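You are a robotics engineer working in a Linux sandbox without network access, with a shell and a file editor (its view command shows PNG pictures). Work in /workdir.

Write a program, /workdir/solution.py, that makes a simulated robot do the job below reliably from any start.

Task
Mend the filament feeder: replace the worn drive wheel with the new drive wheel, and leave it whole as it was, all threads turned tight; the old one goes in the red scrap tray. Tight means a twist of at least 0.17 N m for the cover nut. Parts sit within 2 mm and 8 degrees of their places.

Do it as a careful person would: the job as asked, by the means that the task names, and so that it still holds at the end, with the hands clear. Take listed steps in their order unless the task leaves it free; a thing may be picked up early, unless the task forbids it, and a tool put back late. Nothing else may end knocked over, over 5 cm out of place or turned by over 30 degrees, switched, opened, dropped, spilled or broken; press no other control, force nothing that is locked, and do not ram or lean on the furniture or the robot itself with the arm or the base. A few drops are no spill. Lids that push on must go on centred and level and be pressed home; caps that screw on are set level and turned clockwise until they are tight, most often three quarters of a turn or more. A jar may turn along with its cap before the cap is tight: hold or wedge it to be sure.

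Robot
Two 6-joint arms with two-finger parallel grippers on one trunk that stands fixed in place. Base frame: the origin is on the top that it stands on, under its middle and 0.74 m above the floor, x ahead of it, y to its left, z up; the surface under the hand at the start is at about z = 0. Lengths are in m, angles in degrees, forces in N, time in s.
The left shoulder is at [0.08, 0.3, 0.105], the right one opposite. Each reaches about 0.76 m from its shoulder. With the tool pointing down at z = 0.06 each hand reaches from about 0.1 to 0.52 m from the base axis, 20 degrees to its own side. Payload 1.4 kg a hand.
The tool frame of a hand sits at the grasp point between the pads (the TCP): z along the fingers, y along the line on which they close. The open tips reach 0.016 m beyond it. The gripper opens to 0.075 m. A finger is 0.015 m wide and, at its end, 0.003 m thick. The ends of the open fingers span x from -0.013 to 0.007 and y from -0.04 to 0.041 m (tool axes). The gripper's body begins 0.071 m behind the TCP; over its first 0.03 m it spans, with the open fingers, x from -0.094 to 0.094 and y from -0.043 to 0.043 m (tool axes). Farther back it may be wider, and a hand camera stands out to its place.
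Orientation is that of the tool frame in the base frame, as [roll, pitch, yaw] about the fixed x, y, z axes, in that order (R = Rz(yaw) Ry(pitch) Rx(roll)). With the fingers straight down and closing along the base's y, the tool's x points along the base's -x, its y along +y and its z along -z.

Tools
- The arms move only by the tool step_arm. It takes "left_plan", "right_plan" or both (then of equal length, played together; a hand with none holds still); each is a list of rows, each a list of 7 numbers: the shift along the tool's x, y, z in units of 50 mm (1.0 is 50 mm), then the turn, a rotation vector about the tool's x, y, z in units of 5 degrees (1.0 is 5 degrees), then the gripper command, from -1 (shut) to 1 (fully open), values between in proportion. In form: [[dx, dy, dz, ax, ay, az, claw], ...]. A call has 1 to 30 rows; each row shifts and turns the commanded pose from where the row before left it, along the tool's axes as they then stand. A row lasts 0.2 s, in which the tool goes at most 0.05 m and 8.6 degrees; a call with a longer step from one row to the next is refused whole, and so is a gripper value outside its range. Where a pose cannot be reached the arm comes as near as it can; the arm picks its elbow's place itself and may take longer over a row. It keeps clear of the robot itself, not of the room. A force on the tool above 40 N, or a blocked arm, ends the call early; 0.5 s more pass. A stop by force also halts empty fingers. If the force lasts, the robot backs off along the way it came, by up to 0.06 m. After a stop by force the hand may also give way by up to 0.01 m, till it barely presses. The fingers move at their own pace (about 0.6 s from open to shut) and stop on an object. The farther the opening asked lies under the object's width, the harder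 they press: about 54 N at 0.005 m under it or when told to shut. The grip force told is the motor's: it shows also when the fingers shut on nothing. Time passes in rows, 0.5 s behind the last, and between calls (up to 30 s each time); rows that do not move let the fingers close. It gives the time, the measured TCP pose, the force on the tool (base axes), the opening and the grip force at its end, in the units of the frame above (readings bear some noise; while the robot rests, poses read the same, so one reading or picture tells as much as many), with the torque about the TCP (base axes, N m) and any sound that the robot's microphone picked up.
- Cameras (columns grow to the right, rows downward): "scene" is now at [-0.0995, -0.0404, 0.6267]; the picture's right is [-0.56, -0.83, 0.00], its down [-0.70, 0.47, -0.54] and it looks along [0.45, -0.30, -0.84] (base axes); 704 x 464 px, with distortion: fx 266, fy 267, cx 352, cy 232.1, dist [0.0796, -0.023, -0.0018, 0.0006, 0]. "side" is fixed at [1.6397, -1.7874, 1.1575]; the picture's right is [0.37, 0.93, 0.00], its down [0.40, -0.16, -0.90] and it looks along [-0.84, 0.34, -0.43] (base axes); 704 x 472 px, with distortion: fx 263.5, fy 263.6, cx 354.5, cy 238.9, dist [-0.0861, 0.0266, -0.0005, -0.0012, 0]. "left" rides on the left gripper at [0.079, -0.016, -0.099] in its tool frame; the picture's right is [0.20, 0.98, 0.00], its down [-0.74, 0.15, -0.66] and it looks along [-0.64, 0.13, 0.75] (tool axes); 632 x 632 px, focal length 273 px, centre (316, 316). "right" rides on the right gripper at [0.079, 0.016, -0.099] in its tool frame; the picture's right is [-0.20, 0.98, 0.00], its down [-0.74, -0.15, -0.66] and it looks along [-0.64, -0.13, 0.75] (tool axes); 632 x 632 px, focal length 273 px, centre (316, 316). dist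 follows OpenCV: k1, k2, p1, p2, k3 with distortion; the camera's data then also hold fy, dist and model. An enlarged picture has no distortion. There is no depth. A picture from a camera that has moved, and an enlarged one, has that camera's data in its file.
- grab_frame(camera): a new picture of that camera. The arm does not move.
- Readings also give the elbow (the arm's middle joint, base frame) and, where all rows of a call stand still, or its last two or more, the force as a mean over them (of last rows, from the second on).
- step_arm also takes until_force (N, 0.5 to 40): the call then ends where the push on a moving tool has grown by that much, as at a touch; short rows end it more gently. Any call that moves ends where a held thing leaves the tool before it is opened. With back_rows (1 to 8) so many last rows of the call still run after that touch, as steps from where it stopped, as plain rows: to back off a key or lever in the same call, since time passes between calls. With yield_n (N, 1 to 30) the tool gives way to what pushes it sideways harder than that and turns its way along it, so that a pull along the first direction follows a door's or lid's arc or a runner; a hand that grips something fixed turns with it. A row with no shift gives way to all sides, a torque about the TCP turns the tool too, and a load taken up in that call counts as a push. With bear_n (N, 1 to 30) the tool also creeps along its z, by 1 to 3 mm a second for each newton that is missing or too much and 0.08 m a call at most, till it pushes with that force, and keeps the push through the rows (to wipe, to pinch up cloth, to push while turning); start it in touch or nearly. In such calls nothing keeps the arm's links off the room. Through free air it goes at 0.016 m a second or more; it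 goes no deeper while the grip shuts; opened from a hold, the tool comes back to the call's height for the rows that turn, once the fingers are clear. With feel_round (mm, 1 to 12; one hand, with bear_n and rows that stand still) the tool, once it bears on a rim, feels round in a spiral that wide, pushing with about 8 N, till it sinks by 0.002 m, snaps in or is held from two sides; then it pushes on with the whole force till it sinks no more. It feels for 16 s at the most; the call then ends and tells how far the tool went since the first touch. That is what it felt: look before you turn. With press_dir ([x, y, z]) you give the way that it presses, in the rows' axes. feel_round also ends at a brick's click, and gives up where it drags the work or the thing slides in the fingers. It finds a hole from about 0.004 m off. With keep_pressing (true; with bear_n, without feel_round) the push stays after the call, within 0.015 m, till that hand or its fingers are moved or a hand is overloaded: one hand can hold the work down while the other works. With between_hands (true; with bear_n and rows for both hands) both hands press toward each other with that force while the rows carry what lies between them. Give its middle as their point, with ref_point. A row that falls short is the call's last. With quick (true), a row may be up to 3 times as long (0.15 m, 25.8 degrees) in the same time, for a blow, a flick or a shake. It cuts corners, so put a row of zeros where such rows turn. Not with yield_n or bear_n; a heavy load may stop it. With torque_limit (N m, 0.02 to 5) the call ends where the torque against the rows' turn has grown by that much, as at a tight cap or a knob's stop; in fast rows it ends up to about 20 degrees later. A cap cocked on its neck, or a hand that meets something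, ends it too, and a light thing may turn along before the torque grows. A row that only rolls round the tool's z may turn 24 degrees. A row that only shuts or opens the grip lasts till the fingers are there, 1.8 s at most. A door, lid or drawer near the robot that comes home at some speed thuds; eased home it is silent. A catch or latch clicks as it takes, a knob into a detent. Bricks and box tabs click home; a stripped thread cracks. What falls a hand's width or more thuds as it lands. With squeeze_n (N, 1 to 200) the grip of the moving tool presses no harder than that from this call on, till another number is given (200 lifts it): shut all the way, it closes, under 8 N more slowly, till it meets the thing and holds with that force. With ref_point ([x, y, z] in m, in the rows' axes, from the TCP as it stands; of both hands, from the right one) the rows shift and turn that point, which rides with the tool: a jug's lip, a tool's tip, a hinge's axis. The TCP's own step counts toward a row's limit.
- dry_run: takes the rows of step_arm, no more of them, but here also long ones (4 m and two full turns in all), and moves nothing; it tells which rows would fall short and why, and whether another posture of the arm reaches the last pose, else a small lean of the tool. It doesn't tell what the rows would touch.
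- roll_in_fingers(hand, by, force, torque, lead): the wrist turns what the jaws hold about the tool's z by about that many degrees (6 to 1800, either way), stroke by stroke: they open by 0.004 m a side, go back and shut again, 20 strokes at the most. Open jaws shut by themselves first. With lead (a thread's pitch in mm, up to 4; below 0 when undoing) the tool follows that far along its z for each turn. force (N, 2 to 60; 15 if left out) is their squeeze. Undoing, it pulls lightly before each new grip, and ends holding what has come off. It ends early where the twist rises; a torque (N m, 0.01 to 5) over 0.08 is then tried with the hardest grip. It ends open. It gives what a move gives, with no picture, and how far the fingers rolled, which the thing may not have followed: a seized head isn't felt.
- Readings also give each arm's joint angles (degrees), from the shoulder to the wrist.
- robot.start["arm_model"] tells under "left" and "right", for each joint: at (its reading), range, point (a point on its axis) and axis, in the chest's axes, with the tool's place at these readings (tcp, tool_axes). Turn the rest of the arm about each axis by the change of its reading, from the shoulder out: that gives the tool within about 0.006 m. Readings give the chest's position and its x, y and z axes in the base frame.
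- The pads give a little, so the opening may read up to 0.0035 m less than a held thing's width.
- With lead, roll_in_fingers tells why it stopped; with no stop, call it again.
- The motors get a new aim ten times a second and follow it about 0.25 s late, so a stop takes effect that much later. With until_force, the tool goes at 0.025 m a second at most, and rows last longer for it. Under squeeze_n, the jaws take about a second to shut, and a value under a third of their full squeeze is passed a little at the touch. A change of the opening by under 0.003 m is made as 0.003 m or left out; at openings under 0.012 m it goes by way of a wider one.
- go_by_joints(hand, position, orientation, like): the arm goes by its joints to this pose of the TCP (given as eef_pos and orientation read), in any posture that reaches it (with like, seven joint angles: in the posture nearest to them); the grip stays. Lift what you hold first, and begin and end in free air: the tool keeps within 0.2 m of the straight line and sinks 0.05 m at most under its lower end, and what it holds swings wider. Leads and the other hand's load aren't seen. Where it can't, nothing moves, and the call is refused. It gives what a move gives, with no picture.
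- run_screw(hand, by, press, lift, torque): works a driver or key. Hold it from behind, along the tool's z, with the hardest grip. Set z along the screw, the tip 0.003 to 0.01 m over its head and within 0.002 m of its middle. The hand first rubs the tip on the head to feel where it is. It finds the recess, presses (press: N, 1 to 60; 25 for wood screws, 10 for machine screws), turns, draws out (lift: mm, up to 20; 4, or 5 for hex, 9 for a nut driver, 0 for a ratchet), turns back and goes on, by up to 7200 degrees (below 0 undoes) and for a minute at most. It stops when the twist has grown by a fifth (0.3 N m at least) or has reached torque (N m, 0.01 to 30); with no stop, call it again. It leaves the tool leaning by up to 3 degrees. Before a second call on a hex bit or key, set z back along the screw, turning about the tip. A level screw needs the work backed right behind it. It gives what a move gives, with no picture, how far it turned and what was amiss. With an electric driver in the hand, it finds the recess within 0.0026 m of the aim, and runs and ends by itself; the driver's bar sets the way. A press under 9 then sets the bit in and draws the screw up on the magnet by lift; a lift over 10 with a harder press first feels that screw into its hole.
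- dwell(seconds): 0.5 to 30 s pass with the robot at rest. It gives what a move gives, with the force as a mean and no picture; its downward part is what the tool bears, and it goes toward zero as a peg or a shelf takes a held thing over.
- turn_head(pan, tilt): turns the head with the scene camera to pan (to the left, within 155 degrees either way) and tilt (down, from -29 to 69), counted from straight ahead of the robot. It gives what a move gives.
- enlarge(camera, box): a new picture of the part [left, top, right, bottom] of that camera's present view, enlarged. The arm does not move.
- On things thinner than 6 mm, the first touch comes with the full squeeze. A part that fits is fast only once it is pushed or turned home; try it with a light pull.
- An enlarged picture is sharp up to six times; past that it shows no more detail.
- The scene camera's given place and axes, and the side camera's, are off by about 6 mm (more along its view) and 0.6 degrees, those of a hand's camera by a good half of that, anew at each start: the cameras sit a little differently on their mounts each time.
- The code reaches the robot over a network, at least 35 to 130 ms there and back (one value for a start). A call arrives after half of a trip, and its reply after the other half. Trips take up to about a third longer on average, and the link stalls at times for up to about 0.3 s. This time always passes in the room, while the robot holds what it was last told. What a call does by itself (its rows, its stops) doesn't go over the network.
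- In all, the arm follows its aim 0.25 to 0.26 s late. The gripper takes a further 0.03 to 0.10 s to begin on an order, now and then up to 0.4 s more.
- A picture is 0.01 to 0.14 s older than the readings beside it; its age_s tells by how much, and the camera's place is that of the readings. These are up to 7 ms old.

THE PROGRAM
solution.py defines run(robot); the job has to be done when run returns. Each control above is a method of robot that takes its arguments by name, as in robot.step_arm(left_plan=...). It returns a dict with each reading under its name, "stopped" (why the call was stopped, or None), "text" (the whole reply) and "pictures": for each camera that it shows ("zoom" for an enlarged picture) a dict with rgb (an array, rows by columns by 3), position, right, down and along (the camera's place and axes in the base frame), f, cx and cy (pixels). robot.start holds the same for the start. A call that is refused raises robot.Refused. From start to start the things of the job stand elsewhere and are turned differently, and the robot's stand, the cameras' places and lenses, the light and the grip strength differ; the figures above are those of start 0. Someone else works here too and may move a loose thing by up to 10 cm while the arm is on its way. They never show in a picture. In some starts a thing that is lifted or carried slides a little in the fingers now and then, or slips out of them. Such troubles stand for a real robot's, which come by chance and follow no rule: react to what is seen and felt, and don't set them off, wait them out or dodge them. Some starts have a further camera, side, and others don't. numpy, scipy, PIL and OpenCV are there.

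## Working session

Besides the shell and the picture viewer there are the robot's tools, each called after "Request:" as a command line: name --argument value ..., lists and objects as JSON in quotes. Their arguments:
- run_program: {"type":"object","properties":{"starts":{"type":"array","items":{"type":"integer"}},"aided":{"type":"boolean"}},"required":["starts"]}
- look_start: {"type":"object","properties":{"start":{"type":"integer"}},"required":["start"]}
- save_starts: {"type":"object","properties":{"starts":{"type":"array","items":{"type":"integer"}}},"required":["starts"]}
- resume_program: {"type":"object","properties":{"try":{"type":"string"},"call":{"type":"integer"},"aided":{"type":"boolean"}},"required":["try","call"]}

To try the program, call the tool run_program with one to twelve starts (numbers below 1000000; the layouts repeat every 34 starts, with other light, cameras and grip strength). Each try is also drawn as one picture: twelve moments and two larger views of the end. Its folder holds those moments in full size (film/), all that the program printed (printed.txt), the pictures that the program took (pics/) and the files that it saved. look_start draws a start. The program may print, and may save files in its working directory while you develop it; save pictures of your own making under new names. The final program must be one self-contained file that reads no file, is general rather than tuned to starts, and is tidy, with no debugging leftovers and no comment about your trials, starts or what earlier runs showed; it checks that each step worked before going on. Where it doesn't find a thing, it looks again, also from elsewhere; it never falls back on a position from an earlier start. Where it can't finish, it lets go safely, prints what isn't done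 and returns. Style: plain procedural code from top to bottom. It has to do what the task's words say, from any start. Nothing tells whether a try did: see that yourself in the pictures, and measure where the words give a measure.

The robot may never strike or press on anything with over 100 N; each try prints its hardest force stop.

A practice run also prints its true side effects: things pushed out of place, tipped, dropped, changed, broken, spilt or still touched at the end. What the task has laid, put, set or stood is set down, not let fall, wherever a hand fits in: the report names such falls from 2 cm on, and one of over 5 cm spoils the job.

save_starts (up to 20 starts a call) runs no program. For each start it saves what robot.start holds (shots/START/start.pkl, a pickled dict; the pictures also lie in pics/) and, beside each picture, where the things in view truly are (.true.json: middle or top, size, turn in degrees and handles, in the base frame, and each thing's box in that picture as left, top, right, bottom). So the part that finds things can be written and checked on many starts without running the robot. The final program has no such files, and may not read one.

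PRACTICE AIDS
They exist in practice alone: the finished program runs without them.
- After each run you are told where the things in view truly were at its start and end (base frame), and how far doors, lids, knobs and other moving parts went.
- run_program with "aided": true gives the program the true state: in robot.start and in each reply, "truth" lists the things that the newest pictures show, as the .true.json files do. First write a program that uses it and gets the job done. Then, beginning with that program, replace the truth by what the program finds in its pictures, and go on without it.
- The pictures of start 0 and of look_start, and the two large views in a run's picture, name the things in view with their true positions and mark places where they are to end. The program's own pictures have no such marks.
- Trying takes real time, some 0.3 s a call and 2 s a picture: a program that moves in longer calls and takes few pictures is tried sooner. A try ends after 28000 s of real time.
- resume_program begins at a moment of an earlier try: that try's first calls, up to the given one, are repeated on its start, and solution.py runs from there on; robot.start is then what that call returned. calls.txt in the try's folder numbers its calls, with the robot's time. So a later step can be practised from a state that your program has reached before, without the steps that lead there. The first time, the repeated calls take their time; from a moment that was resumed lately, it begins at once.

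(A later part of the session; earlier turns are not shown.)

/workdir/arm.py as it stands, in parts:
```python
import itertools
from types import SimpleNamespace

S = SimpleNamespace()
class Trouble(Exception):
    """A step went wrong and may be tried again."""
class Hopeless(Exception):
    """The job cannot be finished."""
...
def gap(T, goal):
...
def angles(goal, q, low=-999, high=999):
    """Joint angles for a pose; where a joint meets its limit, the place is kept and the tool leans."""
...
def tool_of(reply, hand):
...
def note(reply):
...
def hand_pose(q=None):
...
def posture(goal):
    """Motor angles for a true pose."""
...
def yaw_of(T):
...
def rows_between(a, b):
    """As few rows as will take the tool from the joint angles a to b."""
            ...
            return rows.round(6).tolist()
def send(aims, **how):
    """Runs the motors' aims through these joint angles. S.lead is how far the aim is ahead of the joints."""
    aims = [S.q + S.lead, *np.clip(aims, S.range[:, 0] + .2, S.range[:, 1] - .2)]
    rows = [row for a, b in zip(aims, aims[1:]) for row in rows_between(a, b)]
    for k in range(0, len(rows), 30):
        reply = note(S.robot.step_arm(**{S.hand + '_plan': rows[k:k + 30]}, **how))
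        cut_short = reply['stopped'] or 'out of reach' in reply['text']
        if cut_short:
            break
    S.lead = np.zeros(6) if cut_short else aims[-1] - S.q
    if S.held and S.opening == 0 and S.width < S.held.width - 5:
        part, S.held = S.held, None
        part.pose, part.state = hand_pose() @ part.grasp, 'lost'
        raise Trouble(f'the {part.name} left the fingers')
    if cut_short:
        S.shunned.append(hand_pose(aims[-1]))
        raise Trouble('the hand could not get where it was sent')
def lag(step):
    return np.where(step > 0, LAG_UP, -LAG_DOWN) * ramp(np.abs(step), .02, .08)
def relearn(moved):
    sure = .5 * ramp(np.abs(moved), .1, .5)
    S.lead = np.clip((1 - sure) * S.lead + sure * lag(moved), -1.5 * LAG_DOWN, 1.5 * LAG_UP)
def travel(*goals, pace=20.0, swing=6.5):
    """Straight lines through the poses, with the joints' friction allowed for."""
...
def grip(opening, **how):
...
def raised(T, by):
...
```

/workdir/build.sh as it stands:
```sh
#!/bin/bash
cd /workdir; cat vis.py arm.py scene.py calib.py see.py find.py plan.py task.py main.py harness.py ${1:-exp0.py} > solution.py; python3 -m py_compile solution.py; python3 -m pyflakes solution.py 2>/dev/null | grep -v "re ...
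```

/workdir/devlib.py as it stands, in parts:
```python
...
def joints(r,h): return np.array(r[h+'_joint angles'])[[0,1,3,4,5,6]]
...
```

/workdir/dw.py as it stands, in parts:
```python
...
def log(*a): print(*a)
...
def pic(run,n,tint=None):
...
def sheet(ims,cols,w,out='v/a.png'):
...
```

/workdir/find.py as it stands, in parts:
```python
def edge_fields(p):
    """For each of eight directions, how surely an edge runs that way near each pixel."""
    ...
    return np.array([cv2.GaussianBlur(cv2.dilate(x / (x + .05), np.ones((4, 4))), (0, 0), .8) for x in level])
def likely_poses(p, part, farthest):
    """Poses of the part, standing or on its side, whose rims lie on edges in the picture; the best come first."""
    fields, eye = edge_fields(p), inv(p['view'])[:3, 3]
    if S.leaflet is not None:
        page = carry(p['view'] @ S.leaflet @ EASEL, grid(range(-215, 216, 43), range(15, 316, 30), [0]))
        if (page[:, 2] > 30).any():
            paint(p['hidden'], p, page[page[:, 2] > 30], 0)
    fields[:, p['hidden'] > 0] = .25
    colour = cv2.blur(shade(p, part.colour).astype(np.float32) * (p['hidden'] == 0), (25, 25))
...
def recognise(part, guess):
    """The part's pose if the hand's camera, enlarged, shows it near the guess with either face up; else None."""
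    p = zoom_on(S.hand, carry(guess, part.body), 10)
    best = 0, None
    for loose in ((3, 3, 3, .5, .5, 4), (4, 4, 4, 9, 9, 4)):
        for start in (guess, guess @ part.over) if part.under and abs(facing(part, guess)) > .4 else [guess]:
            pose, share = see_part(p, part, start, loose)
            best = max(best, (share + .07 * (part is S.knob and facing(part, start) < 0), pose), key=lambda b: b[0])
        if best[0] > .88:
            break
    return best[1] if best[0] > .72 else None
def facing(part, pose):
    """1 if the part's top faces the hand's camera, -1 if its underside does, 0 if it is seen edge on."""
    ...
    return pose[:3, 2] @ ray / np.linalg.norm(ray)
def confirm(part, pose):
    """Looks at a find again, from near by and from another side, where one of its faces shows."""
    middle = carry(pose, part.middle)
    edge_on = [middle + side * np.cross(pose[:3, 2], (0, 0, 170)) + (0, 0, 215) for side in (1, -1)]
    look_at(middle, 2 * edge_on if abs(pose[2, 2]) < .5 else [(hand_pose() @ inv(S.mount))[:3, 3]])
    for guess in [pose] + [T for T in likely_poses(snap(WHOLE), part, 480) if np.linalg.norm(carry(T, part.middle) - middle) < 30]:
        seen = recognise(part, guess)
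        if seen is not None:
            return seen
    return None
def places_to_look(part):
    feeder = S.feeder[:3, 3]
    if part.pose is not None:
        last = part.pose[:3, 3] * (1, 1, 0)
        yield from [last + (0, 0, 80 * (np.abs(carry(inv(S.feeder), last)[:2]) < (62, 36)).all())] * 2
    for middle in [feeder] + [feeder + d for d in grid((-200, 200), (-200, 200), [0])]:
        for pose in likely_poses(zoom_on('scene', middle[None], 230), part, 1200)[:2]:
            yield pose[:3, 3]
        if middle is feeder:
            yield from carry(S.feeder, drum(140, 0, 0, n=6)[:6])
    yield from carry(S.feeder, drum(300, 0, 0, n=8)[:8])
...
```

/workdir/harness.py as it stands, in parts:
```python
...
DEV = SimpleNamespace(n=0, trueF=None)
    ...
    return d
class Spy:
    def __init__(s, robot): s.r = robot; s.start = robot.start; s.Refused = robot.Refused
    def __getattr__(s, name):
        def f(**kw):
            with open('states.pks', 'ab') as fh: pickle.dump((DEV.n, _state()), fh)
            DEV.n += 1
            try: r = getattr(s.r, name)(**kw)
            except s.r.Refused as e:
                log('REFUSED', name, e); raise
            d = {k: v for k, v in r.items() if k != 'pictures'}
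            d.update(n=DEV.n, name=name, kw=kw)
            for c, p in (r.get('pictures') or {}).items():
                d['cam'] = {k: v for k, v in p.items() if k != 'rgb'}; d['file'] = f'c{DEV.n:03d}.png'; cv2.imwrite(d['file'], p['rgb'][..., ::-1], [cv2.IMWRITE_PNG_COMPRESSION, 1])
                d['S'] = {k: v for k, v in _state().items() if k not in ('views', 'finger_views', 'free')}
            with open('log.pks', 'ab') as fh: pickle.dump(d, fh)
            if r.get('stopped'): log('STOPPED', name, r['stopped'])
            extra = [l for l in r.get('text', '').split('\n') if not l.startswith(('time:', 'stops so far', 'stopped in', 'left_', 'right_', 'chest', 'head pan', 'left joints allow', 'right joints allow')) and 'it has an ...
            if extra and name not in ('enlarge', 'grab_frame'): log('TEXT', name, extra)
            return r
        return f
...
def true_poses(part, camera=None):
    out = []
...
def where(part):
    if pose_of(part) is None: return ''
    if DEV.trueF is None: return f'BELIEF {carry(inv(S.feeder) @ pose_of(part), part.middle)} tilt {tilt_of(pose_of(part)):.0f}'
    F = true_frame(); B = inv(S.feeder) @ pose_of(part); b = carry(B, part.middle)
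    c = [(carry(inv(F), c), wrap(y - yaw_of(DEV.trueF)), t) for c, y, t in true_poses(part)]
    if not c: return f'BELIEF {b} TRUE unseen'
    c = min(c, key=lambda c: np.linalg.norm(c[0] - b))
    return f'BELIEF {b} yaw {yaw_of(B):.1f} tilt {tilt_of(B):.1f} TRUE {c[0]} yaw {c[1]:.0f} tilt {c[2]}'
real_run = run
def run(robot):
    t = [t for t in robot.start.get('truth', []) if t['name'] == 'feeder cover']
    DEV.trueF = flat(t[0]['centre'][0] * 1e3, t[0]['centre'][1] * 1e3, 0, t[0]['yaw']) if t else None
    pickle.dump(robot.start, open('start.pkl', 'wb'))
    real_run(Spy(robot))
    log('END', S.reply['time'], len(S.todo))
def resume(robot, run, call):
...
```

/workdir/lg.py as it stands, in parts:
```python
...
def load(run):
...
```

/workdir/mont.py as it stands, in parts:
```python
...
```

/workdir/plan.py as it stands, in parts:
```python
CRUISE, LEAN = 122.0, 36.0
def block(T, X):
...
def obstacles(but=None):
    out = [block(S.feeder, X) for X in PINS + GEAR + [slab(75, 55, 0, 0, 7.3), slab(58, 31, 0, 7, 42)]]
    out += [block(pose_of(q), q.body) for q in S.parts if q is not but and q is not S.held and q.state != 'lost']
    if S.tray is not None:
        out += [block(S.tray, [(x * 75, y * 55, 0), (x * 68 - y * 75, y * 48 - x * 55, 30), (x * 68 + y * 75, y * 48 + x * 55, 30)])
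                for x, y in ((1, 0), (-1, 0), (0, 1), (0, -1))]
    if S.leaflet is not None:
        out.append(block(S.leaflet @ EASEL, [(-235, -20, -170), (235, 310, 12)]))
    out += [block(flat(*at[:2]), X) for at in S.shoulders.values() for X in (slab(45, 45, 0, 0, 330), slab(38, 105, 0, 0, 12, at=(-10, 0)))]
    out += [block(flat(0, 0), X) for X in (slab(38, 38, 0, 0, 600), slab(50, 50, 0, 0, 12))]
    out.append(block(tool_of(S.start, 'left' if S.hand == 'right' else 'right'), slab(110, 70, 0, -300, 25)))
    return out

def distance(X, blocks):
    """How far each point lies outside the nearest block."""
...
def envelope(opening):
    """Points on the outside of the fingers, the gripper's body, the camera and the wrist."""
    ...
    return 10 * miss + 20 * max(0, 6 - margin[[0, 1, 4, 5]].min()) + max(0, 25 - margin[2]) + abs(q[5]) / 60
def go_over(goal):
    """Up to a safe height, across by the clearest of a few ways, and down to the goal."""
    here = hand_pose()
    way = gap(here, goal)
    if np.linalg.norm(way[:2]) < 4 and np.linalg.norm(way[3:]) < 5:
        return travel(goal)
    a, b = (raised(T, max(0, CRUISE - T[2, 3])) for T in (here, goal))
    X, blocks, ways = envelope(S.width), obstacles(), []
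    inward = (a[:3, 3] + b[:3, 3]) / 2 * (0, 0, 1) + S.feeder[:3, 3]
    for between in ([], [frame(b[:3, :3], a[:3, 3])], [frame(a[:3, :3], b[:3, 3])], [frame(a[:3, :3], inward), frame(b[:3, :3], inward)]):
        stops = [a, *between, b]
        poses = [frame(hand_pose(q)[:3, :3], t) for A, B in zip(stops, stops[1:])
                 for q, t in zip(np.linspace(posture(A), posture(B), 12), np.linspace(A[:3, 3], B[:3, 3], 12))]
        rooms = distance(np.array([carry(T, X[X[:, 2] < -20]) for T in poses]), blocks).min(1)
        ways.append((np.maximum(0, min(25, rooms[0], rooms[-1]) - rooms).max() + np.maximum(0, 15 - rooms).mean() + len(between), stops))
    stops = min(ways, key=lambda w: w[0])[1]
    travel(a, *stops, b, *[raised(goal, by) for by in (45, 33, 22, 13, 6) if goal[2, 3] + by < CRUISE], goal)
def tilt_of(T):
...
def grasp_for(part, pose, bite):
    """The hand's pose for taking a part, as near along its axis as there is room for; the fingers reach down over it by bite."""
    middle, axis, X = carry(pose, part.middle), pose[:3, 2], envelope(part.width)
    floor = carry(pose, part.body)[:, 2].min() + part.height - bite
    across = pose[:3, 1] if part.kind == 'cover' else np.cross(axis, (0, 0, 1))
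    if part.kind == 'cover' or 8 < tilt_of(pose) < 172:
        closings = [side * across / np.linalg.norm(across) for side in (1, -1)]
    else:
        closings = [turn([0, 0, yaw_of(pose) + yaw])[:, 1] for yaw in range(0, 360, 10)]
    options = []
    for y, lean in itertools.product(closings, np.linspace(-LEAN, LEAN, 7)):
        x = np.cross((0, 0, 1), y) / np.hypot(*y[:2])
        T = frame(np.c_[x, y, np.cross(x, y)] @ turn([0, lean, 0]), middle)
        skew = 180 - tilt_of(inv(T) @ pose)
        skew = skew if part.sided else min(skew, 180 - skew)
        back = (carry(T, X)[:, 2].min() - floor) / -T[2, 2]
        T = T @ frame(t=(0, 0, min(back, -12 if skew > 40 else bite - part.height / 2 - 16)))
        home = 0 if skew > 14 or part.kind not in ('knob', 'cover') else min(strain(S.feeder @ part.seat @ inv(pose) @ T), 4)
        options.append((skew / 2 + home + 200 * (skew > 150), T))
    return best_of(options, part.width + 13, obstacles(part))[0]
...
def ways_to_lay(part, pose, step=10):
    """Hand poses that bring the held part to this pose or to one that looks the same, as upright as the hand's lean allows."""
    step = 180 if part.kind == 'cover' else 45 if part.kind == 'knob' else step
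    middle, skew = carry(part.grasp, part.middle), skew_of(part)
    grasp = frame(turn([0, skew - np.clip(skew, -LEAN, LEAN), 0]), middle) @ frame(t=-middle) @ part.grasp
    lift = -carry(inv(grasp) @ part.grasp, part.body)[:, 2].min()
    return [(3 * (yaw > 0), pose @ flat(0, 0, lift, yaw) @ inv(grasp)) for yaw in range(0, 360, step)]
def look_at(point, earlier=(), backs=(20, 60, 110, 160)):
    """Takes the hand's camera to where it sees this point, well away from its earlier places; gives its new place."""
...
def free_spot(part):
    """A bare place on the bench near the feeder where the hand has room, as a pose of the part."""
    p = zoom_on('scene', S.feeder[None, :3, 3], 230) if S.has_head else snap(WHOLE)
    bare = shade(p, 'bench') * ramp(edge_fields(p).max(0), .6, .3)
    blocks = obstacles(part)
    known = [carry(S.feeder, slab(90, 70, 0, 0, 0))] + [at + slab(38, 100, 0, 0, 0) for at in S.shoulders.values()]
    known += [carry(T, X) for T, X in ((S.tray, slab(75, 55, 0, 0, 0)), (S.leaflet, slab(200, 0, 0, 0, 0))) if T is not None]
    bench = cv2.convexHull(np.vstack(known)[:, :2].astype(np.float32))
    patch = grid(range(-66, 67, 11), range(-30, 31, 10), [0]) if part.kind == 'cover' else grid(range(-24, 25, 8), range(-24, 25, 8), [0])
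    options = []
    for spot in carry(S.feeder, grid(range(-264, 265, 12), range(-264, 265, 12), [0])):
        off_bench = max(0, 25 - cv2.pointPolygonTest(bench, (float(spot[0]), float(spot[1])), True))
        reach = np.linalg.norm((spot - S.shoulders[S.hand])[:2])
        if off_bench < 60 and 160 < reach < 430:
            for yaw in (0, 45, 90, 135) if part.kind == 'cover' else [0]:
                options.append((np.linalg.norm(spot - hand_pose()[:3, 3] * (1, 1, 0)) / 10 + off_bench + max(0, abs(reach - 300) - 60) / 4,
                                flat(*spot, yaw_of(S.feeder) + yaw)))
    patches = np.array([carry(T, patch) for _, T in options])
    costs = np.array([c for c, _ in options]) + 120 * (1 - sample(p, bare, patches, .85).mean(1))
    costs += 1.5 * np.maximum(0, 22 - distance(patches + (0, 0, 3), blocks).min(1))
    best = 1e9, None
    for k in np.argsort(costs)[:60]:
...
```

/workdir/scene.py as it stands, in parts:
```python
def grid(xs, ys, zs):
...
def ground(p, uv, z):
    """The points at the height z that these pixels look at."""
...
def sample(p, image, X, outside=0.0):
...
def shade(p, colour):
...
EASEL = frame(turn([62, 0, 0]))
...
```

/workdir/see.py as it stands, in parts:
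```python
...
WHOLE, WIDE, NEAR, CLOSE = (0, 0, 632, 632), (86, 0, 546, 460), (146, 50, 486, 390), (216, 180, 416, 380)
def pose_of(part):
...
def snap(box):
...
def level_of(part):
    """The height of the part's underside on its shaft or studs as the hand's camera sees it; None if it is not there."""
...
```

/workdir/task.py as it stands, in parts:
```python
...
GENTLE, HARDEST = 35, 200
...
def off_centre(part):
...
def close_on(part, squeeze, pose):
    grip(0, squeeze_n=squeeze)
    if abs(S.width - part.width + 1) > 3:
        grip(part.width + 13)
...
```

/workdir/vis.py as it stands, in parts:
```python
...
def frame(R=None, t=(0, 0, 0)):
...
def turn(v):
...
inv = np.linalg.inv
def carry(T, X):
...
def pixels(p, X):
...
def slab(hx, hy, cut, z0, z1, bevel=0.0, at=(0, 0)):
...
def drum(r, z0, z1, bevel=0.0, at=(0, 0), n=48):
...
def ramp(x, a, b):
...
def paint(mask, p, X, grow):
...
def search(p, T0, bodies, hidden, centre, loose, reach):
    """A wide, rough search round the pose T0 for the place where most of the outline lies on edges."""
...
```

```bash
cd /workdir && cat > ed.py <<'E'
def sub(f,a,b):
    s=open('/workdir/'+f).read(); assert s.count(a)==1,(f,a,s.count(a)); open('/workdir/'+f,'w').write(s.replace(a,b))
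def fn(f,name,new):
    import re
    s=open('/workdir/'+f).read()
    m=re.search(r'^def '+name+r'\(.*?(?=^\S|\Z)',s[0:],re.S|re.M)
    m=re.search(r'^def '+name+r'\(.*\n(?:(?:[ \t].*)?\n)*',s,re.M); assert m,name
    open('/workdir/'+f,'w').write(s[:m.start()]+(new.strip('\n')+'\n' if new else '')+s[m.end():])
E
python3 - <<'E'
from ed import *
fn('arm.py','send','''
def send(aims, **how):
    """Runs the motors' aims through these joint angles. S.lead is how far the aim is ahead of the joints."""
    hand, aims = S.hand, [S.q + S.lead, *np.clip(aims, S.range[:, 0] + .2, S.range[:, 1] - .2)]
    rows = [row for a, b in zip(aims, aims[1:]) for row in rows_between(a, b)]
    for k in range(0, len(rows), 30):
        reply = note(S.robot.step_arm(**{hand + '_plan': rows[k:k + 30]}, **how))
        short = 'out of reach' in reply['text']
        if short:
            with contextlib.suppress(S.robot.Refused):
                note(S.robot.go_by_joints(hand=hand, position=reply[hand + '_eef_pos'], orientation=reply[hand + '_orientation'],
                                          like=reply[hand + '_joint angles']))
        if short or reply['stopped']:
            break
    S.lead = np.zeros(6) if short or reply['stopped'] else aims[-1] - S.q
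    if S.held and S.opening == 0 and S.width < S.held.width - 5:
        part, S.held = S.held, None
        part.pose, part.state = hand_pose() @ part.grasp, 'lost'
        raise Trouble(f'the {part.name} left the fingers')
    if reply['stopped'] or short and np.abs(aims[-1] - S.q).max() > 6:
        S.shunned.append(hand_pose(aims[-1]))
        raise Trouble('the hand could not get where it was sent')
''')
sub('arm.py','import itertools\n','import contextlib\nimport itertools\n')
fn('plan.py','strain','''
def reach_of(point):
    return np.linalg.norm((point - S.shoulders[S.hand])[..., :2], axis=-1)
def strain(T):
    """Zero for a pose that the arm takes with ease, large for one that it cannot take."""
    q = posture(T)
    miss = np.abs(gap(hand_pose(q), T)).max()
    margin = np.minimum(q - S.range[:, 0], S.range[:, 1] - q)
    cramp = max(0, 25 - margin[2]) + max(0, 150 - reach_of(T[:3, 3]))
    return 10 * miss + 20 * max(0, 6 - margin[[0, 1, 4, 5]].min()) + cramp + abs(q[5]) / 60
def arc(A, B):
    """Poses from A to B along which the joints turn evenly."""
    a, b = posture(A), posture(B)
    steps = np.linspace(0, 1, int(np.abs(b - a).max() / 7) + 2)
    poses = [hand_pose(a + w * (b - a)) for w in steps]
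    return [raised(T, (A + w * (B - A) - T)[2, 3]) for T, w in zip(poses, steps)]
''')
fn('plan.py','go_over','''
def go_over(goal):
    """Up to a safe height, across by the clearest of a few ways, and down to the goal."""
    here = hand_pose()
    way = gap(here, goal)
    if np.linalg.norm(way[:2]) < 4 and np.linalg.norm(way[3:]) < 5:
        return travel(goal)
    a, b = (raised(T, max(0, CRUISE - T[2, 3])) for T in (here, goal))
    X, blocks, ways = envelope(S.width), obstacles(), []
    inward = (a[:3, 3] + b[:3, 3]) / 2 * (0, 0, 1) + S.feeder[:3, 3]
    for between in ([], [frame(b[:3, :3], a[:3, 3])], [frame(a[:3, :3], b[:3, 3])], [frame(a[:3, :3], inward), frame(b[:3, :3], inward)]):
        poses = [a] + [T for A, B in zip([a] + between, between + [b]) for T in arc(A, B)[1:]]
        tight = np.maximum(0, 25 - distance(np.array([carry(T, X[X[:, 2] < -20]) for T in poses]), blocks).min(1))
        ways.append((tight.max() + tight.mean() + len(between), poses))
    travel(*min(ways, key=lambda w: w[0])[1], *[raised(goal, by) for by in (45, 33, 22, 13, 6) if goal[2, 3] + by < CRUISE], goal)
''')
sub('plan.py',"""    out.append(block(tool_of(S.start, 'left' if S.hand == 'right' else 'right'), slab(110, 70, 0, -300, 25)))
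    return out
""","""    idle = 'left' if S.hand == 'right' else 'right'
    tool = tool_of(S.start, idle)
    span = np.linalg.norm(tool[:3, 3] - S.shoulders[idle])
    return out + [block(tool, slab(110, 70, 0, -300, 25)), block(tool, [(-110, -75, -300), (span, 75, -100)])]
""")
sub('plan.py',"reach = np.linalg.norm((spot - S.shoulders[S.hand])[:2])","reach = reach_of(spot)")
sub('plan.py',"min(strain(S.feeder @ part.seat @ inv(pose) @ T), 4)","min(strain(S.feeder @ part.seat @ inv(pose) @ T), 20)")
sub('plan.py',"return [(3 * (yaw > 0), pose","return [((30 if step > 40 else 3) * (yaw > 0), pose")
sub('task.py',"""    grip(0, squeeze_n=squeeze)
    if abs""","""    for force in sorted({GENTLE, squeeze}):
        grip(0, squeeze_n=force)
    if abs""")
E
python3 - <<'E'
import pickle,glob
for k in list(range(0,34,3)):
    s=pickle.load(open(f'/workdir/shots/{k}/start.pkl','rb')); print(k,s['right_eef_pos'],s['right_joint angles'],s['left_eef_pos'],s['left_joint angles'][0],s['left_joint angles'][6])
E
```

```text
0 [0.3971, -0.294, 0.1224] [0.5, 25.9, 0.0, 73.6, 81.8, 89.2, 0.8] [0.306, 0.2943, 0.1244] 0.7 1.0
3 [0.3883, -0.2195, 0.1241] [11.9, 25.2, 0.0, 74.1, 81.5, 89.3, 11.6] [0.3972, 0.2941, 0.1173] 0.6 0.8
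6 [0.3984, -0.2945, 0.1213] [0.5, 26.0, 0.0, 73.6, 81.6, 89.4, 0.8] [0.3063, 0.2944, 0.1218] 0.7 0.9
9 [0.3977, -0.2943, 0.1271] [0.5, 25.0, 0.0, 73.6, 81.7, 89.3, 0.7] [0.3879, 0.2205, 0.1401] 11.9 11.5
12 [0.3978, -0.2944, 0.1213] [0.5, 26.0, 0.0, 73.6, 81.7, 89.3, 0.8] [0.3878, 0.22, 0.1242] 11.9 11.5
15 [0.3882, -0.22, 0.1215] [11.9, 25.6, 0.0, 74.1, 81.5, 89.5, 11.5] [0.3976, 0.2936, 0.1136] 0.7 0.8
18 [0.3983, -0.2951, 0.1213] [0.5, 26.0, 0.0, 73.6, 81.6, 89.4, 0.8] [0.306, 0.2951, 0.13] 0.6 0.9
21 [0.3876, -0.2202, 0.1217] [11.9, 25.6, 0.0, 74.2, 81.6, 89.4, 11.5] [0.3973, 0.2937, 0.1145] 0.6 0.8
24 [0.3975, -0.2949, 0.1213] [0.6, 26.0, 0.0, 73.7, 81.7, 89.4, -0.3] [0.3976, 0.2943, 0.114] 0.5 0.8
27 [0.3971, -0.2948, 0.122] [0.5, 25.9, 0.0, 73.7, 81.8, 89.4, 0.8] [0.3968, 0.2944, 0.1147] 0.6 0.9
30 [0.3975, -0.2951, 0.1216] [0.5, 26.0, 0.0, 73.6, 81.8, 89.4, 0.8] [0.3058, 0.2946, 0.1158] 0.7 0.8
33 [0.3883, -0.2206, 0.1211] [11.8, 25.6, 0.0, 74.2, 81.3, 89.4, 11.4] [0.398, 0.2943, 0.1143] 0.5 0.7
```

```bash
cd /workdir && python3 - <<'E'
from ed import *
fn('plan.py','arc','''
def arc(A, B):
    """Poses from A to B on a curve round the shoulder."""
    a, b, shoulder, poses = posture(A), posture(B), S.shoulders[S.hand], []
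    for w in np.linspace(0, 1, int(np.abs(b - a).max() / 7) + 2):
        point = (A + w * (B - A))[:3, 3]
        widen = np.interp(w, (0, 1), reach_of(np.array([A, B])[:, :3, 3])) / reach_of(point)
        poses.append(frame(hand_pose(a + w * (b - a))[:3, :3], shoulder + (point - shoulder) * (widen, widen, 1)))
    return poses
''')
fn('find.py','likely_poses','''
def contour(part, R, toward):
    """Points on the edges of the part, turned by R and seen from these directions, and the way that the edge runs at each."""
    half, toward = np.array([0, 0, part.height / 2]), toward @ R
    if part.kind == 'cover':
        ring = np.vstack([grid(range(-42, 43, 14), (-22, 22), [0]), grid((-58, 58), (-9, -3, 3, 9), [0])])
        along = np.where(np.abs(ring[:, :1]) > 50, (0, 1, 0), (1, 0, 0))
    else:
        ring = drum(part.width / 2, 0, 0, n=20)[:20]
        along = np.cross((0, 0, .05), ring)
    near = np.sign(toward[:, None, 2:]) * half
    X, along = [ring + near, np.where((toward @ ring.T > 0)[..., None], ring - near, ring + near)], [along, along]
    if R[2, 2] < .5:
        side = np.cross(toward, (0, 0, part.width / 2)) / np.hypot(*toward.T[:2])[:, None]
        X += [way * side[:, None] + np.linspace(-.7 * half, .7 * half, 8) for way in (1, -1)]
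        along += [np.tile(half / 9, (16, 1))]
    return np.concatenate(X, 1) @ R.T, np.vstack(along) @ R.T
def likely_poses(p, part, farthest):
    """Poses of the part, standing or on its side, whose contour lies on edges in the picture; the best come first."""
    fields, eye = edge_fields(p), inv(p['view'])[:3, 3]
    if S.leaflet is not None:
        page = carry(p['view'] @ S.leaflet @ EASEL, grid(range(-215, 216, 43), range(15, 316, 30), [0]))
        if (page[:, 2] > 30).any():
            paint(p['hidden'], p, page[page[:, 2] > 30], 0)
    colour = cv2.blur(shade(p, part.colour).astype(np.float32) * (p['hidden'] == 0), (25, 25))
    busy = cv2.blur(fields.max(0) * (p['hidden'] == 0), (61, 61)) + (part.kind == 'cover')
    uv = np.argwhere(((colour > .12) & (busy > .08))[::3, ::3])[:, ::-1] * 3
    if part.kind == 'cover':
        turns = [turn([0, 0, yaw_of(part.pose) + yaw]) for yaw in range(-90, 90, 3)]
    else:
        turns = [np.eye(3)] + [turn([0, 0, yaw]) @ turn([0, 90, 0]) for yaw in range(0, 180, 15)]
    others = np.array([carry(pose_of(q), q.middle) for q in S.parts if q is not part and q.state != 'lost' and q is not S.cover])
    found, hidden = [], p['hidden'].copy()
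    for floor in (80, 62, 44, 2):
        if floor < 10:
            paint(hidden, p, carry(p['view'] @ S.feeder, slab(58, 31, 8, 36, 42)), 3)
        fields[:, hidden > 0] = .3
        for R in turns:
            spots = ground(p, uv, floor - ((part.body - part.middle) @ R.T)[:, 2].min())
            on_feeder = (np.abs(carry(inv(S.feeder), spots)[:, :2]) < (62, 36)).all(1)
            apart = np.linalg.norm(spots[:, None] - others, axis=2).min(1) > 14
            spots = spots[(np.linalg.norm(spots - eye, axis=1) < farthest) & (reach_of(spots) < 600) & apart & (on_feeder | (floor < 10))]
            X, along = contour(part, R, eye - spots)
            a, b = (pixels(p, carry(p['view'], spots[:, None] + X + step)) for step in (0, along))
            way = np.arctan2((b - a)[..., 1], (b - a)[..., 0])
            u, v = np.moveaxis(np.clip(np.rint(a).astype(int), 0, np.array(colour.shape[::-1]) - 1), -1, 0)
            weights = np.cos(way - np.arange(4)[:, None, None] * np.pi / 4) ** 4 + .01
            by_way = (fields[np.rint(way * 8 / np.pi).astype(int) % 8, v, u] * weights).sum(2) / weights.sum(2)
            score = (2 * by_way.min(0) + by_way.mean(0)) / 3 - .05 * (floor > 10) - .03 * (R[2, 2] < .5)
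            found += [(score[k], frame(R, spots[k]) @ frame(t=-part.middle)) for k in np.argsort(-score)[:40]]
    out = []
    for score, pose in sorted(found, key=lambda f: -f[0]):
        at = pixels(p, carry(p['view'] @ pose, part.middle))
        if len(out) < 6 and all(np.linalg.norm(at - other) > 14 or abs(pose[2, 2] - T[2, 2]) > .5 for _, T, other in out):
            out.append((score, pose, at))
    log('likely', part.name, [(round(float(s), 2), carry(inv(S.feeder) @ T, part.middle).round().tolist(), round(tilt_of(T))) for s, T, _ in out])
    return [pose for score, pose, _ in out if score > .4]
''')
E
cat > t14.py <<'E'
from dw import *
import dw,time,re
def short(*a):
    if a[0]=='likely': print('   ',re.sub(r'\.0\b','',str(a[2])).replace(' ',''))
dw.log=short
for run,ns,k in (('33.52',(466,469,472,475,477,479,506,519,522,525),None),('33.49',(25,27,48,51),6),('30.39',range(230,262),None)):
    for e in load(run):
        if e['n'] in ns and 'file' in e and (e['kw']['box']==[0,0,632,632] or e['kw']['camera']=='scene'):
            p=pic(run,e['n']); part=[q for q in S.parts if q.state=='lost'][0]
            t=time.time(); print(run,e['n'],e['kw']['camera'],p['rgb'].shape); likely_poses(p,part,480 if e['kw']['camera']!='scene' else 1200)
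print(time.time()-t, carry(inv(S.feeder),(232,-253,12)))
E
python3 t14.py
```

```text
33.52 466 right (632, 632, 3)
    [(0.65,[-13,-30,74],90),(0.6,[33,-137,8],0),(0.56,[-54,-48,8],0),(0.55,[33,-136,14],90),(0.54,[72,-47,14],90),(0.53,[1,-35,92],90)]
33.52 469 right (632, 632, 3)
    [(0.76,[27,-136,8],0),(0.63,[-20,25,56],90),(0.62,[27,-129,14],90),(0.62,[-21,24,50],0),(0.6,[-28,35,74],90),(0.52,[-38,23,50],0)]
33.52 472 right (632, 632, 3)
    [(0.7,[26,-135,8],0),(0.63,[154,9,14],90),(0.61,[23,-136,14],90),(0.59,[107,-96,14],90),(0.57,[148,8,8],0),(0.54,[-27,27,92],90)]
33.52 475 right (632, 632, 3)
    [(0.8,[29,-139,8],0),(0.63,[28,-138,14],90),(0.52,[-58,-51,8],0),(0.51,[-41,-27,56],90),(0.5,[-60,-51,14],90),(0.5,[-32,-28,56],90)]
33.52 477 scene (461, 704, 3)
    [(0.72,[-24,23,56],90),(0.68,[39,-142,8],0),(0.65,[38,-140,14],90),(0.63,[183,10,8],0),(0.62,[79,46,14],90),(0.6,[182,11,14],90)]
33.52 479 right (632, 632, 3)
    [(0.73,[27,-135,8],0),(0.61,[-23,33,74],90),(0.59,[-20,26,56],90),(0.57,[27,-140,14],90),(0.55,[-89,-61,8],0),(0.55,[-93,-33,8],0)]
33.52 506 right (632, 632, 3)
    [(0.76,[31,-139,8],0),(0.6,[-56,-52,8],0),(0.59,[-54,-50,14],90),(0.58,[-88,125,14],90),(0.57,[30,-138,14],90),(0.56,[-33,-24,50],0)]
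33.52 519 right (632, 632, 3)
    [(0.61,[-24,22,50],0),(0.59,[-23,26,56],90),(0.59,[-37,30,56],90),(0.58,[-34,36,68],0),(0.57,[-45,19,56],90),(0.56,[-166,187,14],90)]
33.52 522 right (632, 632, 3)
    [(0.77,[29,-135,8],0),(0.65,[29,-138,14],90),(0.54,[-32,24,56],90),(0.51,[-20,25,56],90),(0.49,[-21,102,14],90),(0.48,[-86,126,14],90)]
33.52 525 right (632, 632, 3)
    [(0.66,[-82,131,14],90),(0.64,[32,-140,8],0),(0.63,[-104,148,8],0),(0.59,[-21,-28,56],90),(0.58,[-27,-24,50],0),(0.57,[73,-54,14],90)]
33.49 25 scene (461, 704, 3)
    [(0.51,[-331,-239,17],90),(0.51,[-11,37,17],90),(0.44,[-350,-233,17],90),(0.42,[7,31,11],0),(0.38,[-371,-240,17],90),(0.34,[-355,-234,11],0)]
33.49 27 left (632, 632, 3)
    [(0.55,[-331,-267,17],90),(0.43,[-355,-270,17],90),(0.41,[-357,-260,11],0),(0.36,[-333,-275,11],0),(0.31,[-392,-265,17],90),(0.31,[-396,-261,11],0)]
33.49 48 left (632, 632, 3)
    [(0.32,[-21,25,11],0),(0.32,[10,28,17],90),(0.32,[-1,35,59],90),(0.3,[-6,29,17],90),(0.3,[-15,25,11],0),(0.29,[5,26,11],0)]
33.49 51 left (632, 632, 3)
    [(0.84,[28,179,11],0),(0.52,[27,177,17],90),(0.48,[21,15,17],90),(0.47,[23,170,11],0),(0.46,[-15,18,17],90),(0.45,[-10,35,53],0)]
30.39 234 right (632, 632, 3)
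    [(0.66,[94,-56,14],90),(0.65,[86,121,14],90),(0.62,[-91,111,14],90),(0.61,[23,24,50],0),(0.6,[29,29,56],90),(0.56,[71,48,8],0)]
30.39 241 right (632, 632, 3)
    [(0.67,[83,137,8],0),(0.67,[24,16,50],0),(0.67,[22,27,56],90),(0.65,[6,-93,14],90),(0.63,[82,124,14],90),(0.63,[-27,36,68],0)]
30.39 248 right (632, 632, 3)
    [(0.59,[-74,-74,14],90),(0.58,[55,-20,56],90),(0.57,[-96,101,14],90),(0.55,[28,-24,56],90),(0.53,[-20,95,14],90),(0.51,[-92,99,8],0)]
30.39 250 scene (461, 704, 3)
    [(0.69,[24,35,56],90),(0.64,[87,130,14],90),(0.63,[-10,119,14],90),(0.61,[47,26,50],0),(0.59,[52,27,56],90),(0.57,[-115,-19,8],0)]
30.39 252 right (632, 632, 3)
    [(0.64,[93,-51,14],90),(0.62,[23,28,50],0),(0.57,[26,27,56],90),(0.56,[68,53,14],90),(0.54,[-9,115,14],90),(0.53,[68,-40,8],0)]
30.39 256 right (632, 632, 3)
    [(0.7,[-23,33,68],0),(0.69,[29,26,56],90),(0.68,[-5,-97,14],90),(0.67,[24,16,50],0),(0.66,[83,136,8],0),(0.64,[85,124,14],90)]
3.0495612621307373 [ 91.83 126.22  12.06]
```

```bash
cd /workdir && cat > t15.py <<'E'
from dw import *
import dw
dw.log=lambda *a:None
ims=[]
for run,n in (('30.39',234),('30.39',241)):
    p=pic(run,n); part=[q for q in S.parts if q.state=='lost'][0]
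    im=p['rgb'][...,::-1].copy()
    for k,T in enumerate(likely_poses(p,part,480)):
        h=cv2.convexHull(pixels(p,carry(p['view']@T,part.body)).round().astype(np.int32)); cv2.polylines(im,[h],True,(0,255,0),1); cv2.putText(im,str(k),tuple(int(v) for v in h[0,0]),0,.5,(0,255,255),1)
    ims.append(im)
sheet(ims,2,632)
E
python3 t15.py
```

```text
(no output)
```

View /workdir/v/a.png

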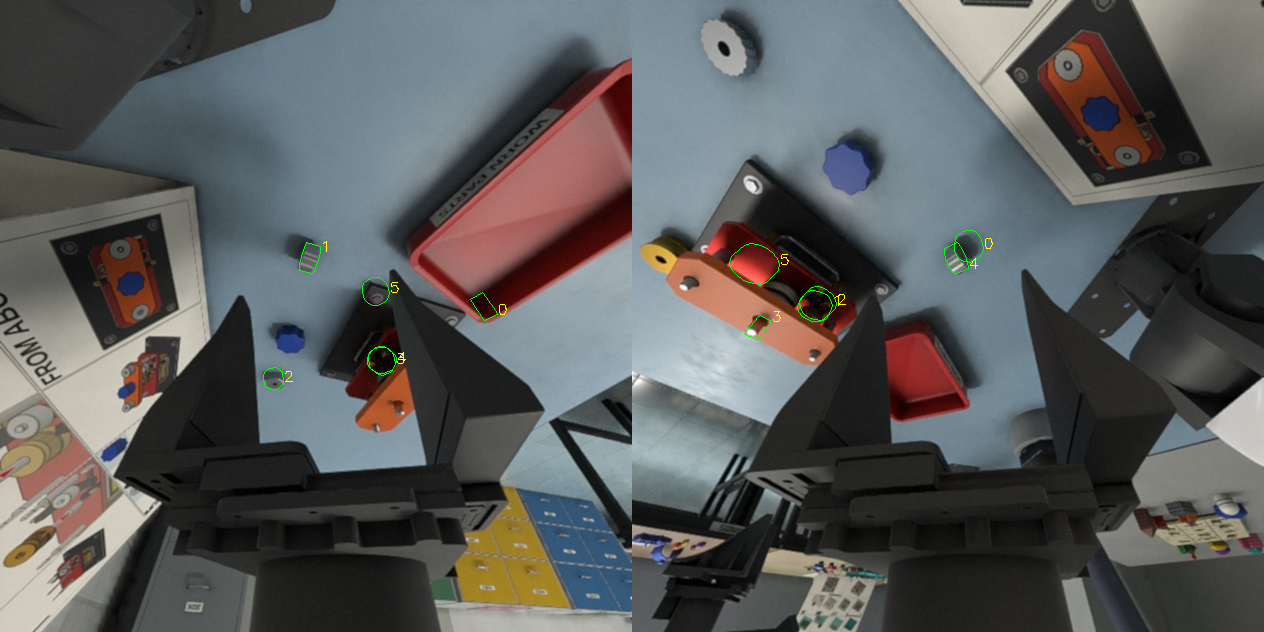

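```bash
cd /workdir && python3 - <<'E'
from ed import *
sub('find.py',"""            score = (2 * by_way.min(0) + by_way.mean(0)) / 3 - .05 * (floor > 10) - .03 * (R[2, 2] < .5)
""","""            alone = sample(p, bare, spots[:, None] + 1.5 * X, .5).mean(1)
            score = (2 * by_way.min(0) + by_way.mean(0)) / 3 * (.8 + .3 * alone) - .03 * (R[2, 2] < .5)
""")
sub('find.py',"""    found, hidden = [], p['hidden'].copy()
""","""    found, hidden, bare = [], p['hidden'].copy(), (.4 + .6 * shade(p, 'bench')) * ramp(fields.max(0), .7, .3)
""")
sub('find.py',"""    others = np.array([carry(pose_of(q), q.middle) for q in S.parts if q is not part and q.state != 'lost' and q is not S.cover])
""","")
sub('find.py',"""            on_feeder = (np.abs(carry(inv(S.feeder), spots)[:, :2]) < (62, 36)).all(1)
            apart = np.linalg.norm(spots[:, None] - others, axis=2).min(1) > 14
            spots = spots[(np.linalg.norm(spots - eye, axis=1) < farthest) & (reach_of(spots) < 600) & apart & (on_feeder | (floor < 10))]
""","""            spots = spots[(np.linalg.norm(spots - eye, axis=1) < farthest) & could_lie(part, spots)]
""")
sub('find.py',"def likely_poses(",'''def over_deck(points, margin):
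    return (np.abs(carry(inv(S.feeder), points)[..., :2]) < (58 + margin, 31 + margin)).all(-1)
def could_lie(part, spots):
    """Whether the part's middle could rest at these places, within the hand's reach."""
    others = np.array([carry(pose_of(q), q.middle) for q in S.parts if q is not part and q.state != 'lost' and S.cover not in (q, part)] + [(0, 0, 0)])
    z = spots[:, 2]
    rests = np.where(z > 42, over_deck(spots, 6) & (z < 110), ~over_deck(spots, -6) & (z > part.height / 2 - 9))
    return rests & (reach_of(spots) < 600) & (np.linalg.norm(spots[:, None] - others, axis=2).min(1) > 13)
def likely_poses(''')
sub('find.py',"S.cover not in (q, part)","'cover' not in (q.kind, part.kind)")
sub('find.py',"return best[1] if best[0] > .72 else None","return best[1] if best[0] > .72 and could_lie(part, carry(best[1], [part.middle]))[0] else None")
fn('find.py','confirm','''
def confirm(part, pose):
    """Looks at a find again, from near by and from another side, where one of its faces shows."""
    middle = carry(pose, part.middle)
    edge_on = [middle + side * np.cross(pose[:3, 2], (0, 0, 170)) + (0, 0, 215) for side in (1, 0, -1)]
    look_at(middle, 2 * edge_on if abs(pose[2, 2]) < .5 else [(hand_pose() @ inv(S.mount))[:3, 3]])
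    seen = recognise(part, pose)
    if seen is None:
        near = [T for T in likely_poses(snap(WHOLE), part, 480) if np.linalg.norm(carry(T, part.middle) - middle) < 30]
        seen = next((T for T in (recognise(part, guess) for guess in near) if T is not None), None)
    return seen if seen is not None and abs(facing(part, seen)) > .3 else None
''')
fn('find.py','find','''
def sits_on_pin(part):
    """Looks whether a part that was last near its own pin is on it."""
    if part.pose is not None and off_centre(part) < 20:
        go_over(raised(grasp_for(part, S.feeder @ part.seat, part.bite), part.entry - part.seat[2, 3] + part.bite + 8))
        level = level_of(part)
        if level is not None and level < part.entry - .5:
            part.state, part.rise = 'fitted', max(0, level - part.seat[2, 3])
    return part.state == 'fitted'
def find(part):
    """Searches for a part whose place is not known."""
    grip(75)
    if sits_on_pin(part):
        return
    eyes, tried = [], []
    for place in places_to_look(part):
        if not 110 < reach_of(place) < 600:
            continue
        eyes.append(look_at(place, eyes[-1:]))
        finds = []
        for rank, guess in enumerate(likely_poses(snap(WHOLE), part, 480)):
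            if all(np.abs(gap(guess, T)).max() > 10 for T in tried):
                if abs(facing(part, guess)) > .3 and (seen := recognise(part, guess)) is not None:
                    finds.insert(0, seen)
                    break
                if rank < 2 and abs(facing(part, guess)) < .45:
                    finds.append(guess)
        for guess in finds:
            tried.append(guess)
            if (seen := confirm(part, guess)) is not None:
                part.pose, part.state = seen, 'loose'
                log('FOUND', part.name, where(part))
                sits_on_pin(part)
                return
    raise Hopeless(f'the {part.name} is not to be found')
''')
sub('find.py',"80 * (np.abs(carry(inv(S.feeder), last)[:2]) < (62, 36)).all()","80 * over_deck(last, 6)")
sub('harness.py',"""            try: r = getattr(s.r, name)(**kw)
""","""            drop = name == 'step_arm' and inject(kw)
            try:
                r = getattr(s.r, name)(**kw)
                if drop:
                    h = S.hand; s.r.step_arm(**{h + '_plan': [[0] * 6 + [kw[h + '_plan'][-1][6]]] * 2})
                    r = s.r.step_arm(**{h + '_plan': [[0] * 6 + [-1]] * 3})
                    r = dict(s.r.go_by_joints(hand=h, position=r[h + '_eef_pos'], orientation=r[h + '_orientation'], like=r[h + '_joint angles']), stopped='INJECTED drop'); DEV.n += 3
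""")
sub('harness.py',"class Spy:","""DEV.rate, DEV.kinds, DEV.drops, DEV.rng = 0, (), {}, None
def inject(kw):
    part = S.held
    if not DEV.rate or part is None or S.opening or part.kind not in DEV.kinds: return False
    rows = kw[S.hand + '_plan']; key = (len(S.todo))
    if DEV.drops.get(key, 0) >= DEV.most: return False
    for k in range(len(rows)):
        if np.abs(rows[k][:6]).max() > .03 and DEV.rng.random() < DEV.rate and part.state != 'fitted':
            rows = [list(r) for r in rows[:k + 2]]
            for r in rows[k:]: r[6] = (part.width + 8) / 37.5 - 1
            kw[S.hand + '_plan'] = rows; DEV.drops[key] = DEV.drops.get(key, 0) + 1
            return True
    return False
class Spy:""")
sub('harness.py',"    real_run(Spy(robot))\n","    DEV.rng = np.random.default_rng(int(robot.start['pictures']['scene']['rgb'].sum()) + getattr(DEV, 'seed', 0))\n    real_run(Spy(robot))\n")
E
python3 --version; python3 t14.py 2>&1 | tail -34 | cut -c1-130
cat > exp.py <<'E'
DEV.rate, DEV.kinds, DEV.most, DEV.seed = .012, ('knob','nut','cover','bearing','wheel'), 1, 0
E
./build.sh exp.py
```

```text
Python 3.13.15
    [(0.85,[29,-139,8],0),(0.65,[28,-138,14],90),(0.51,[-41,-27,56],90),(0.49,[-58,-51,8],0),(0.47,[-32,-28,56],90),(0.46,[-43,-30
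33.52 477 scene (461, 704, 3)
    [(0.66,[6,34,92],90),(0.64,[39,-142,8],0),(0.6,[183,10,8],0),(0.59,[38,-140,14],90),(0.56,[179,6,14],90),(0.54,[79,46,14],90)]
33.52 479 right (632, 632, 3)
    [(0.71,[27,-135,8],0),(0.59,[-23,36,74],90),(0.56,[28,-128,14],90),(0.54,[-40,23,50],0),(0.52,[-20,26,56],90),(0.5,[-93,-33,8]
33.52 506 right (632, 632, 3)
    [(0.78,[31,-139,8],0),(0.57,[30,-138,14],90),(0.56,[-56,-52,8],0),(0.55,[-33,-24,50],0),(0.54,[-31,-28,56],90),(0.53,[-54,-50,
33.52 519 right (632, 632, 3)
    [(0.55,[-34,37,74],90),(0.54,[-24,22,50],0),(0.53,[-34,36,68],0),(0.52,[-23,26,56],90),(0.52,[-47,18,50],0),(0.51,[-45,19,56],
33.52 522 right (632, 632, 3)
    [(0.75,[29,-135,8],0),(0.61,[29,-138,14],90),(0.5,[-32,24,56],90),(0.48,[-20,25,56],90),(0.46,[-21,102,14],90),(0.46,[114,-84,
33.52 525 right (632, 632, 3)
    [(0.64,[32,-140,8],0),(0.55,[-21,-28,56],90),(0.54,[-82,131,14],90),(0.54,[-27,-24,50],0),(0.53,[73,-54,14],90),(0.53,[-104,14
33.49 25 scene (461, 704, 3)
    [(0.45,[-331,-239,17],90),(0.42,[-11,37,17],90),(0.41,[-350,-233,17],90),(0.35,[7,31,11],0),(0.34,[-370,-237,17],90),(0.31,[-3
33.49 27 left (632, 632, 3)
    [(0.48,[-331,-267,17],90),(0.37,[-355,-270,17],90),(0.36,[-357,-260,11],0),(0.32,[-333,-275,11],0),(0.28,[-396,-261,11],0),(0.
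33.49 48 left (632, 632, 3)
    [(0.34,[-1,35,59],90),(0.3,[-2,34,53],0),(0.29,[-21,25,11],0),(0.28,[3,37,59],90),(0.28,[10,28,17],90),(0.27,[9,36,59],90)]
33.49 51 left (632, 632, 3)
    [(0.87,[28,179,11],0),(0.51,[27,177,17],90),(0.48,[23,170,11],0),(0.46,[21,172,17],90),(0.41,[-10,35,53],0),(0.4,[26,184,17],9
30.39 234 right (632, 632, 3)
    [(0.63,[89,122,14],90),(0.6,[-91,111,14],90),(0.55,[23,24,50],0),(0.54,[31,24,56],90),(0.53,[94,-56,14],90),(0.52,[88,124,8],0
30.39 241 right (632, 632, 3)
    [(0.65,[83,137,8],0),(0.62,[82,124,14],90),(0.58,[24,16,50],0),(0.58,[22,27,56],90),(0.58,[6,-93,14],90),(0.56,[-27,36,68],0)]
30.39 248 right (632, 632, 3)
    [(0.58,[-96,101,14],90),(0.53,[87,119,14],90),(0.53,[-74,-74,14],90),(0.53,[55,-20,56],90),(0.51,[43,36,86],0),(0.49,[40,-34,7
30.39 250 scene (461, 704, 3)
    [(0.61,[87,130,14],90),(0.59,[24,35,56],90),(0.55,[-10,119,14],90),(0.54,[47,26,50],0),(0.53,[-57,-2,68],0),(0.53,[-58,17,68],
30.39 252 right (632, 632, 3)
    [(0.55,[86,122,14],90),(0.55,[23,28,50],0),(0.51,[40,36,56],90),(0.51,[93,-51,14],90),(0.51,[68,53,14],90),(0.5,[28,22,56],90)
30.39 256 right (632, 632, 3)
    [(0.65,[83,136,8],0),(0.64,[85,124,14],90),(0.61,[-23,33,68],0),(0.61,[84,124,8],0),(0.61,[-101,121,14],90),(0.59,[29,26,56],9
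3.2559919357299805 [ 91.83 126.22  12.06]
```

```bash
cd /workdir && python3 - <<'E'
from ed import *
sub('harness.py',"for c, y, t in true_poses(part)]","for c, y, t in true_poses(part) + (true_poses(part, 'scene') if part.state == 'lost' else [])]")
sub('harness.py',"    if DEV.trueF is None: return f'BELIEF","    if DEV.trueF is None or DEV.rate and part is S.held: return f'BELIEF")
E
./build.sh exp.py
```

```text
(no output)
```

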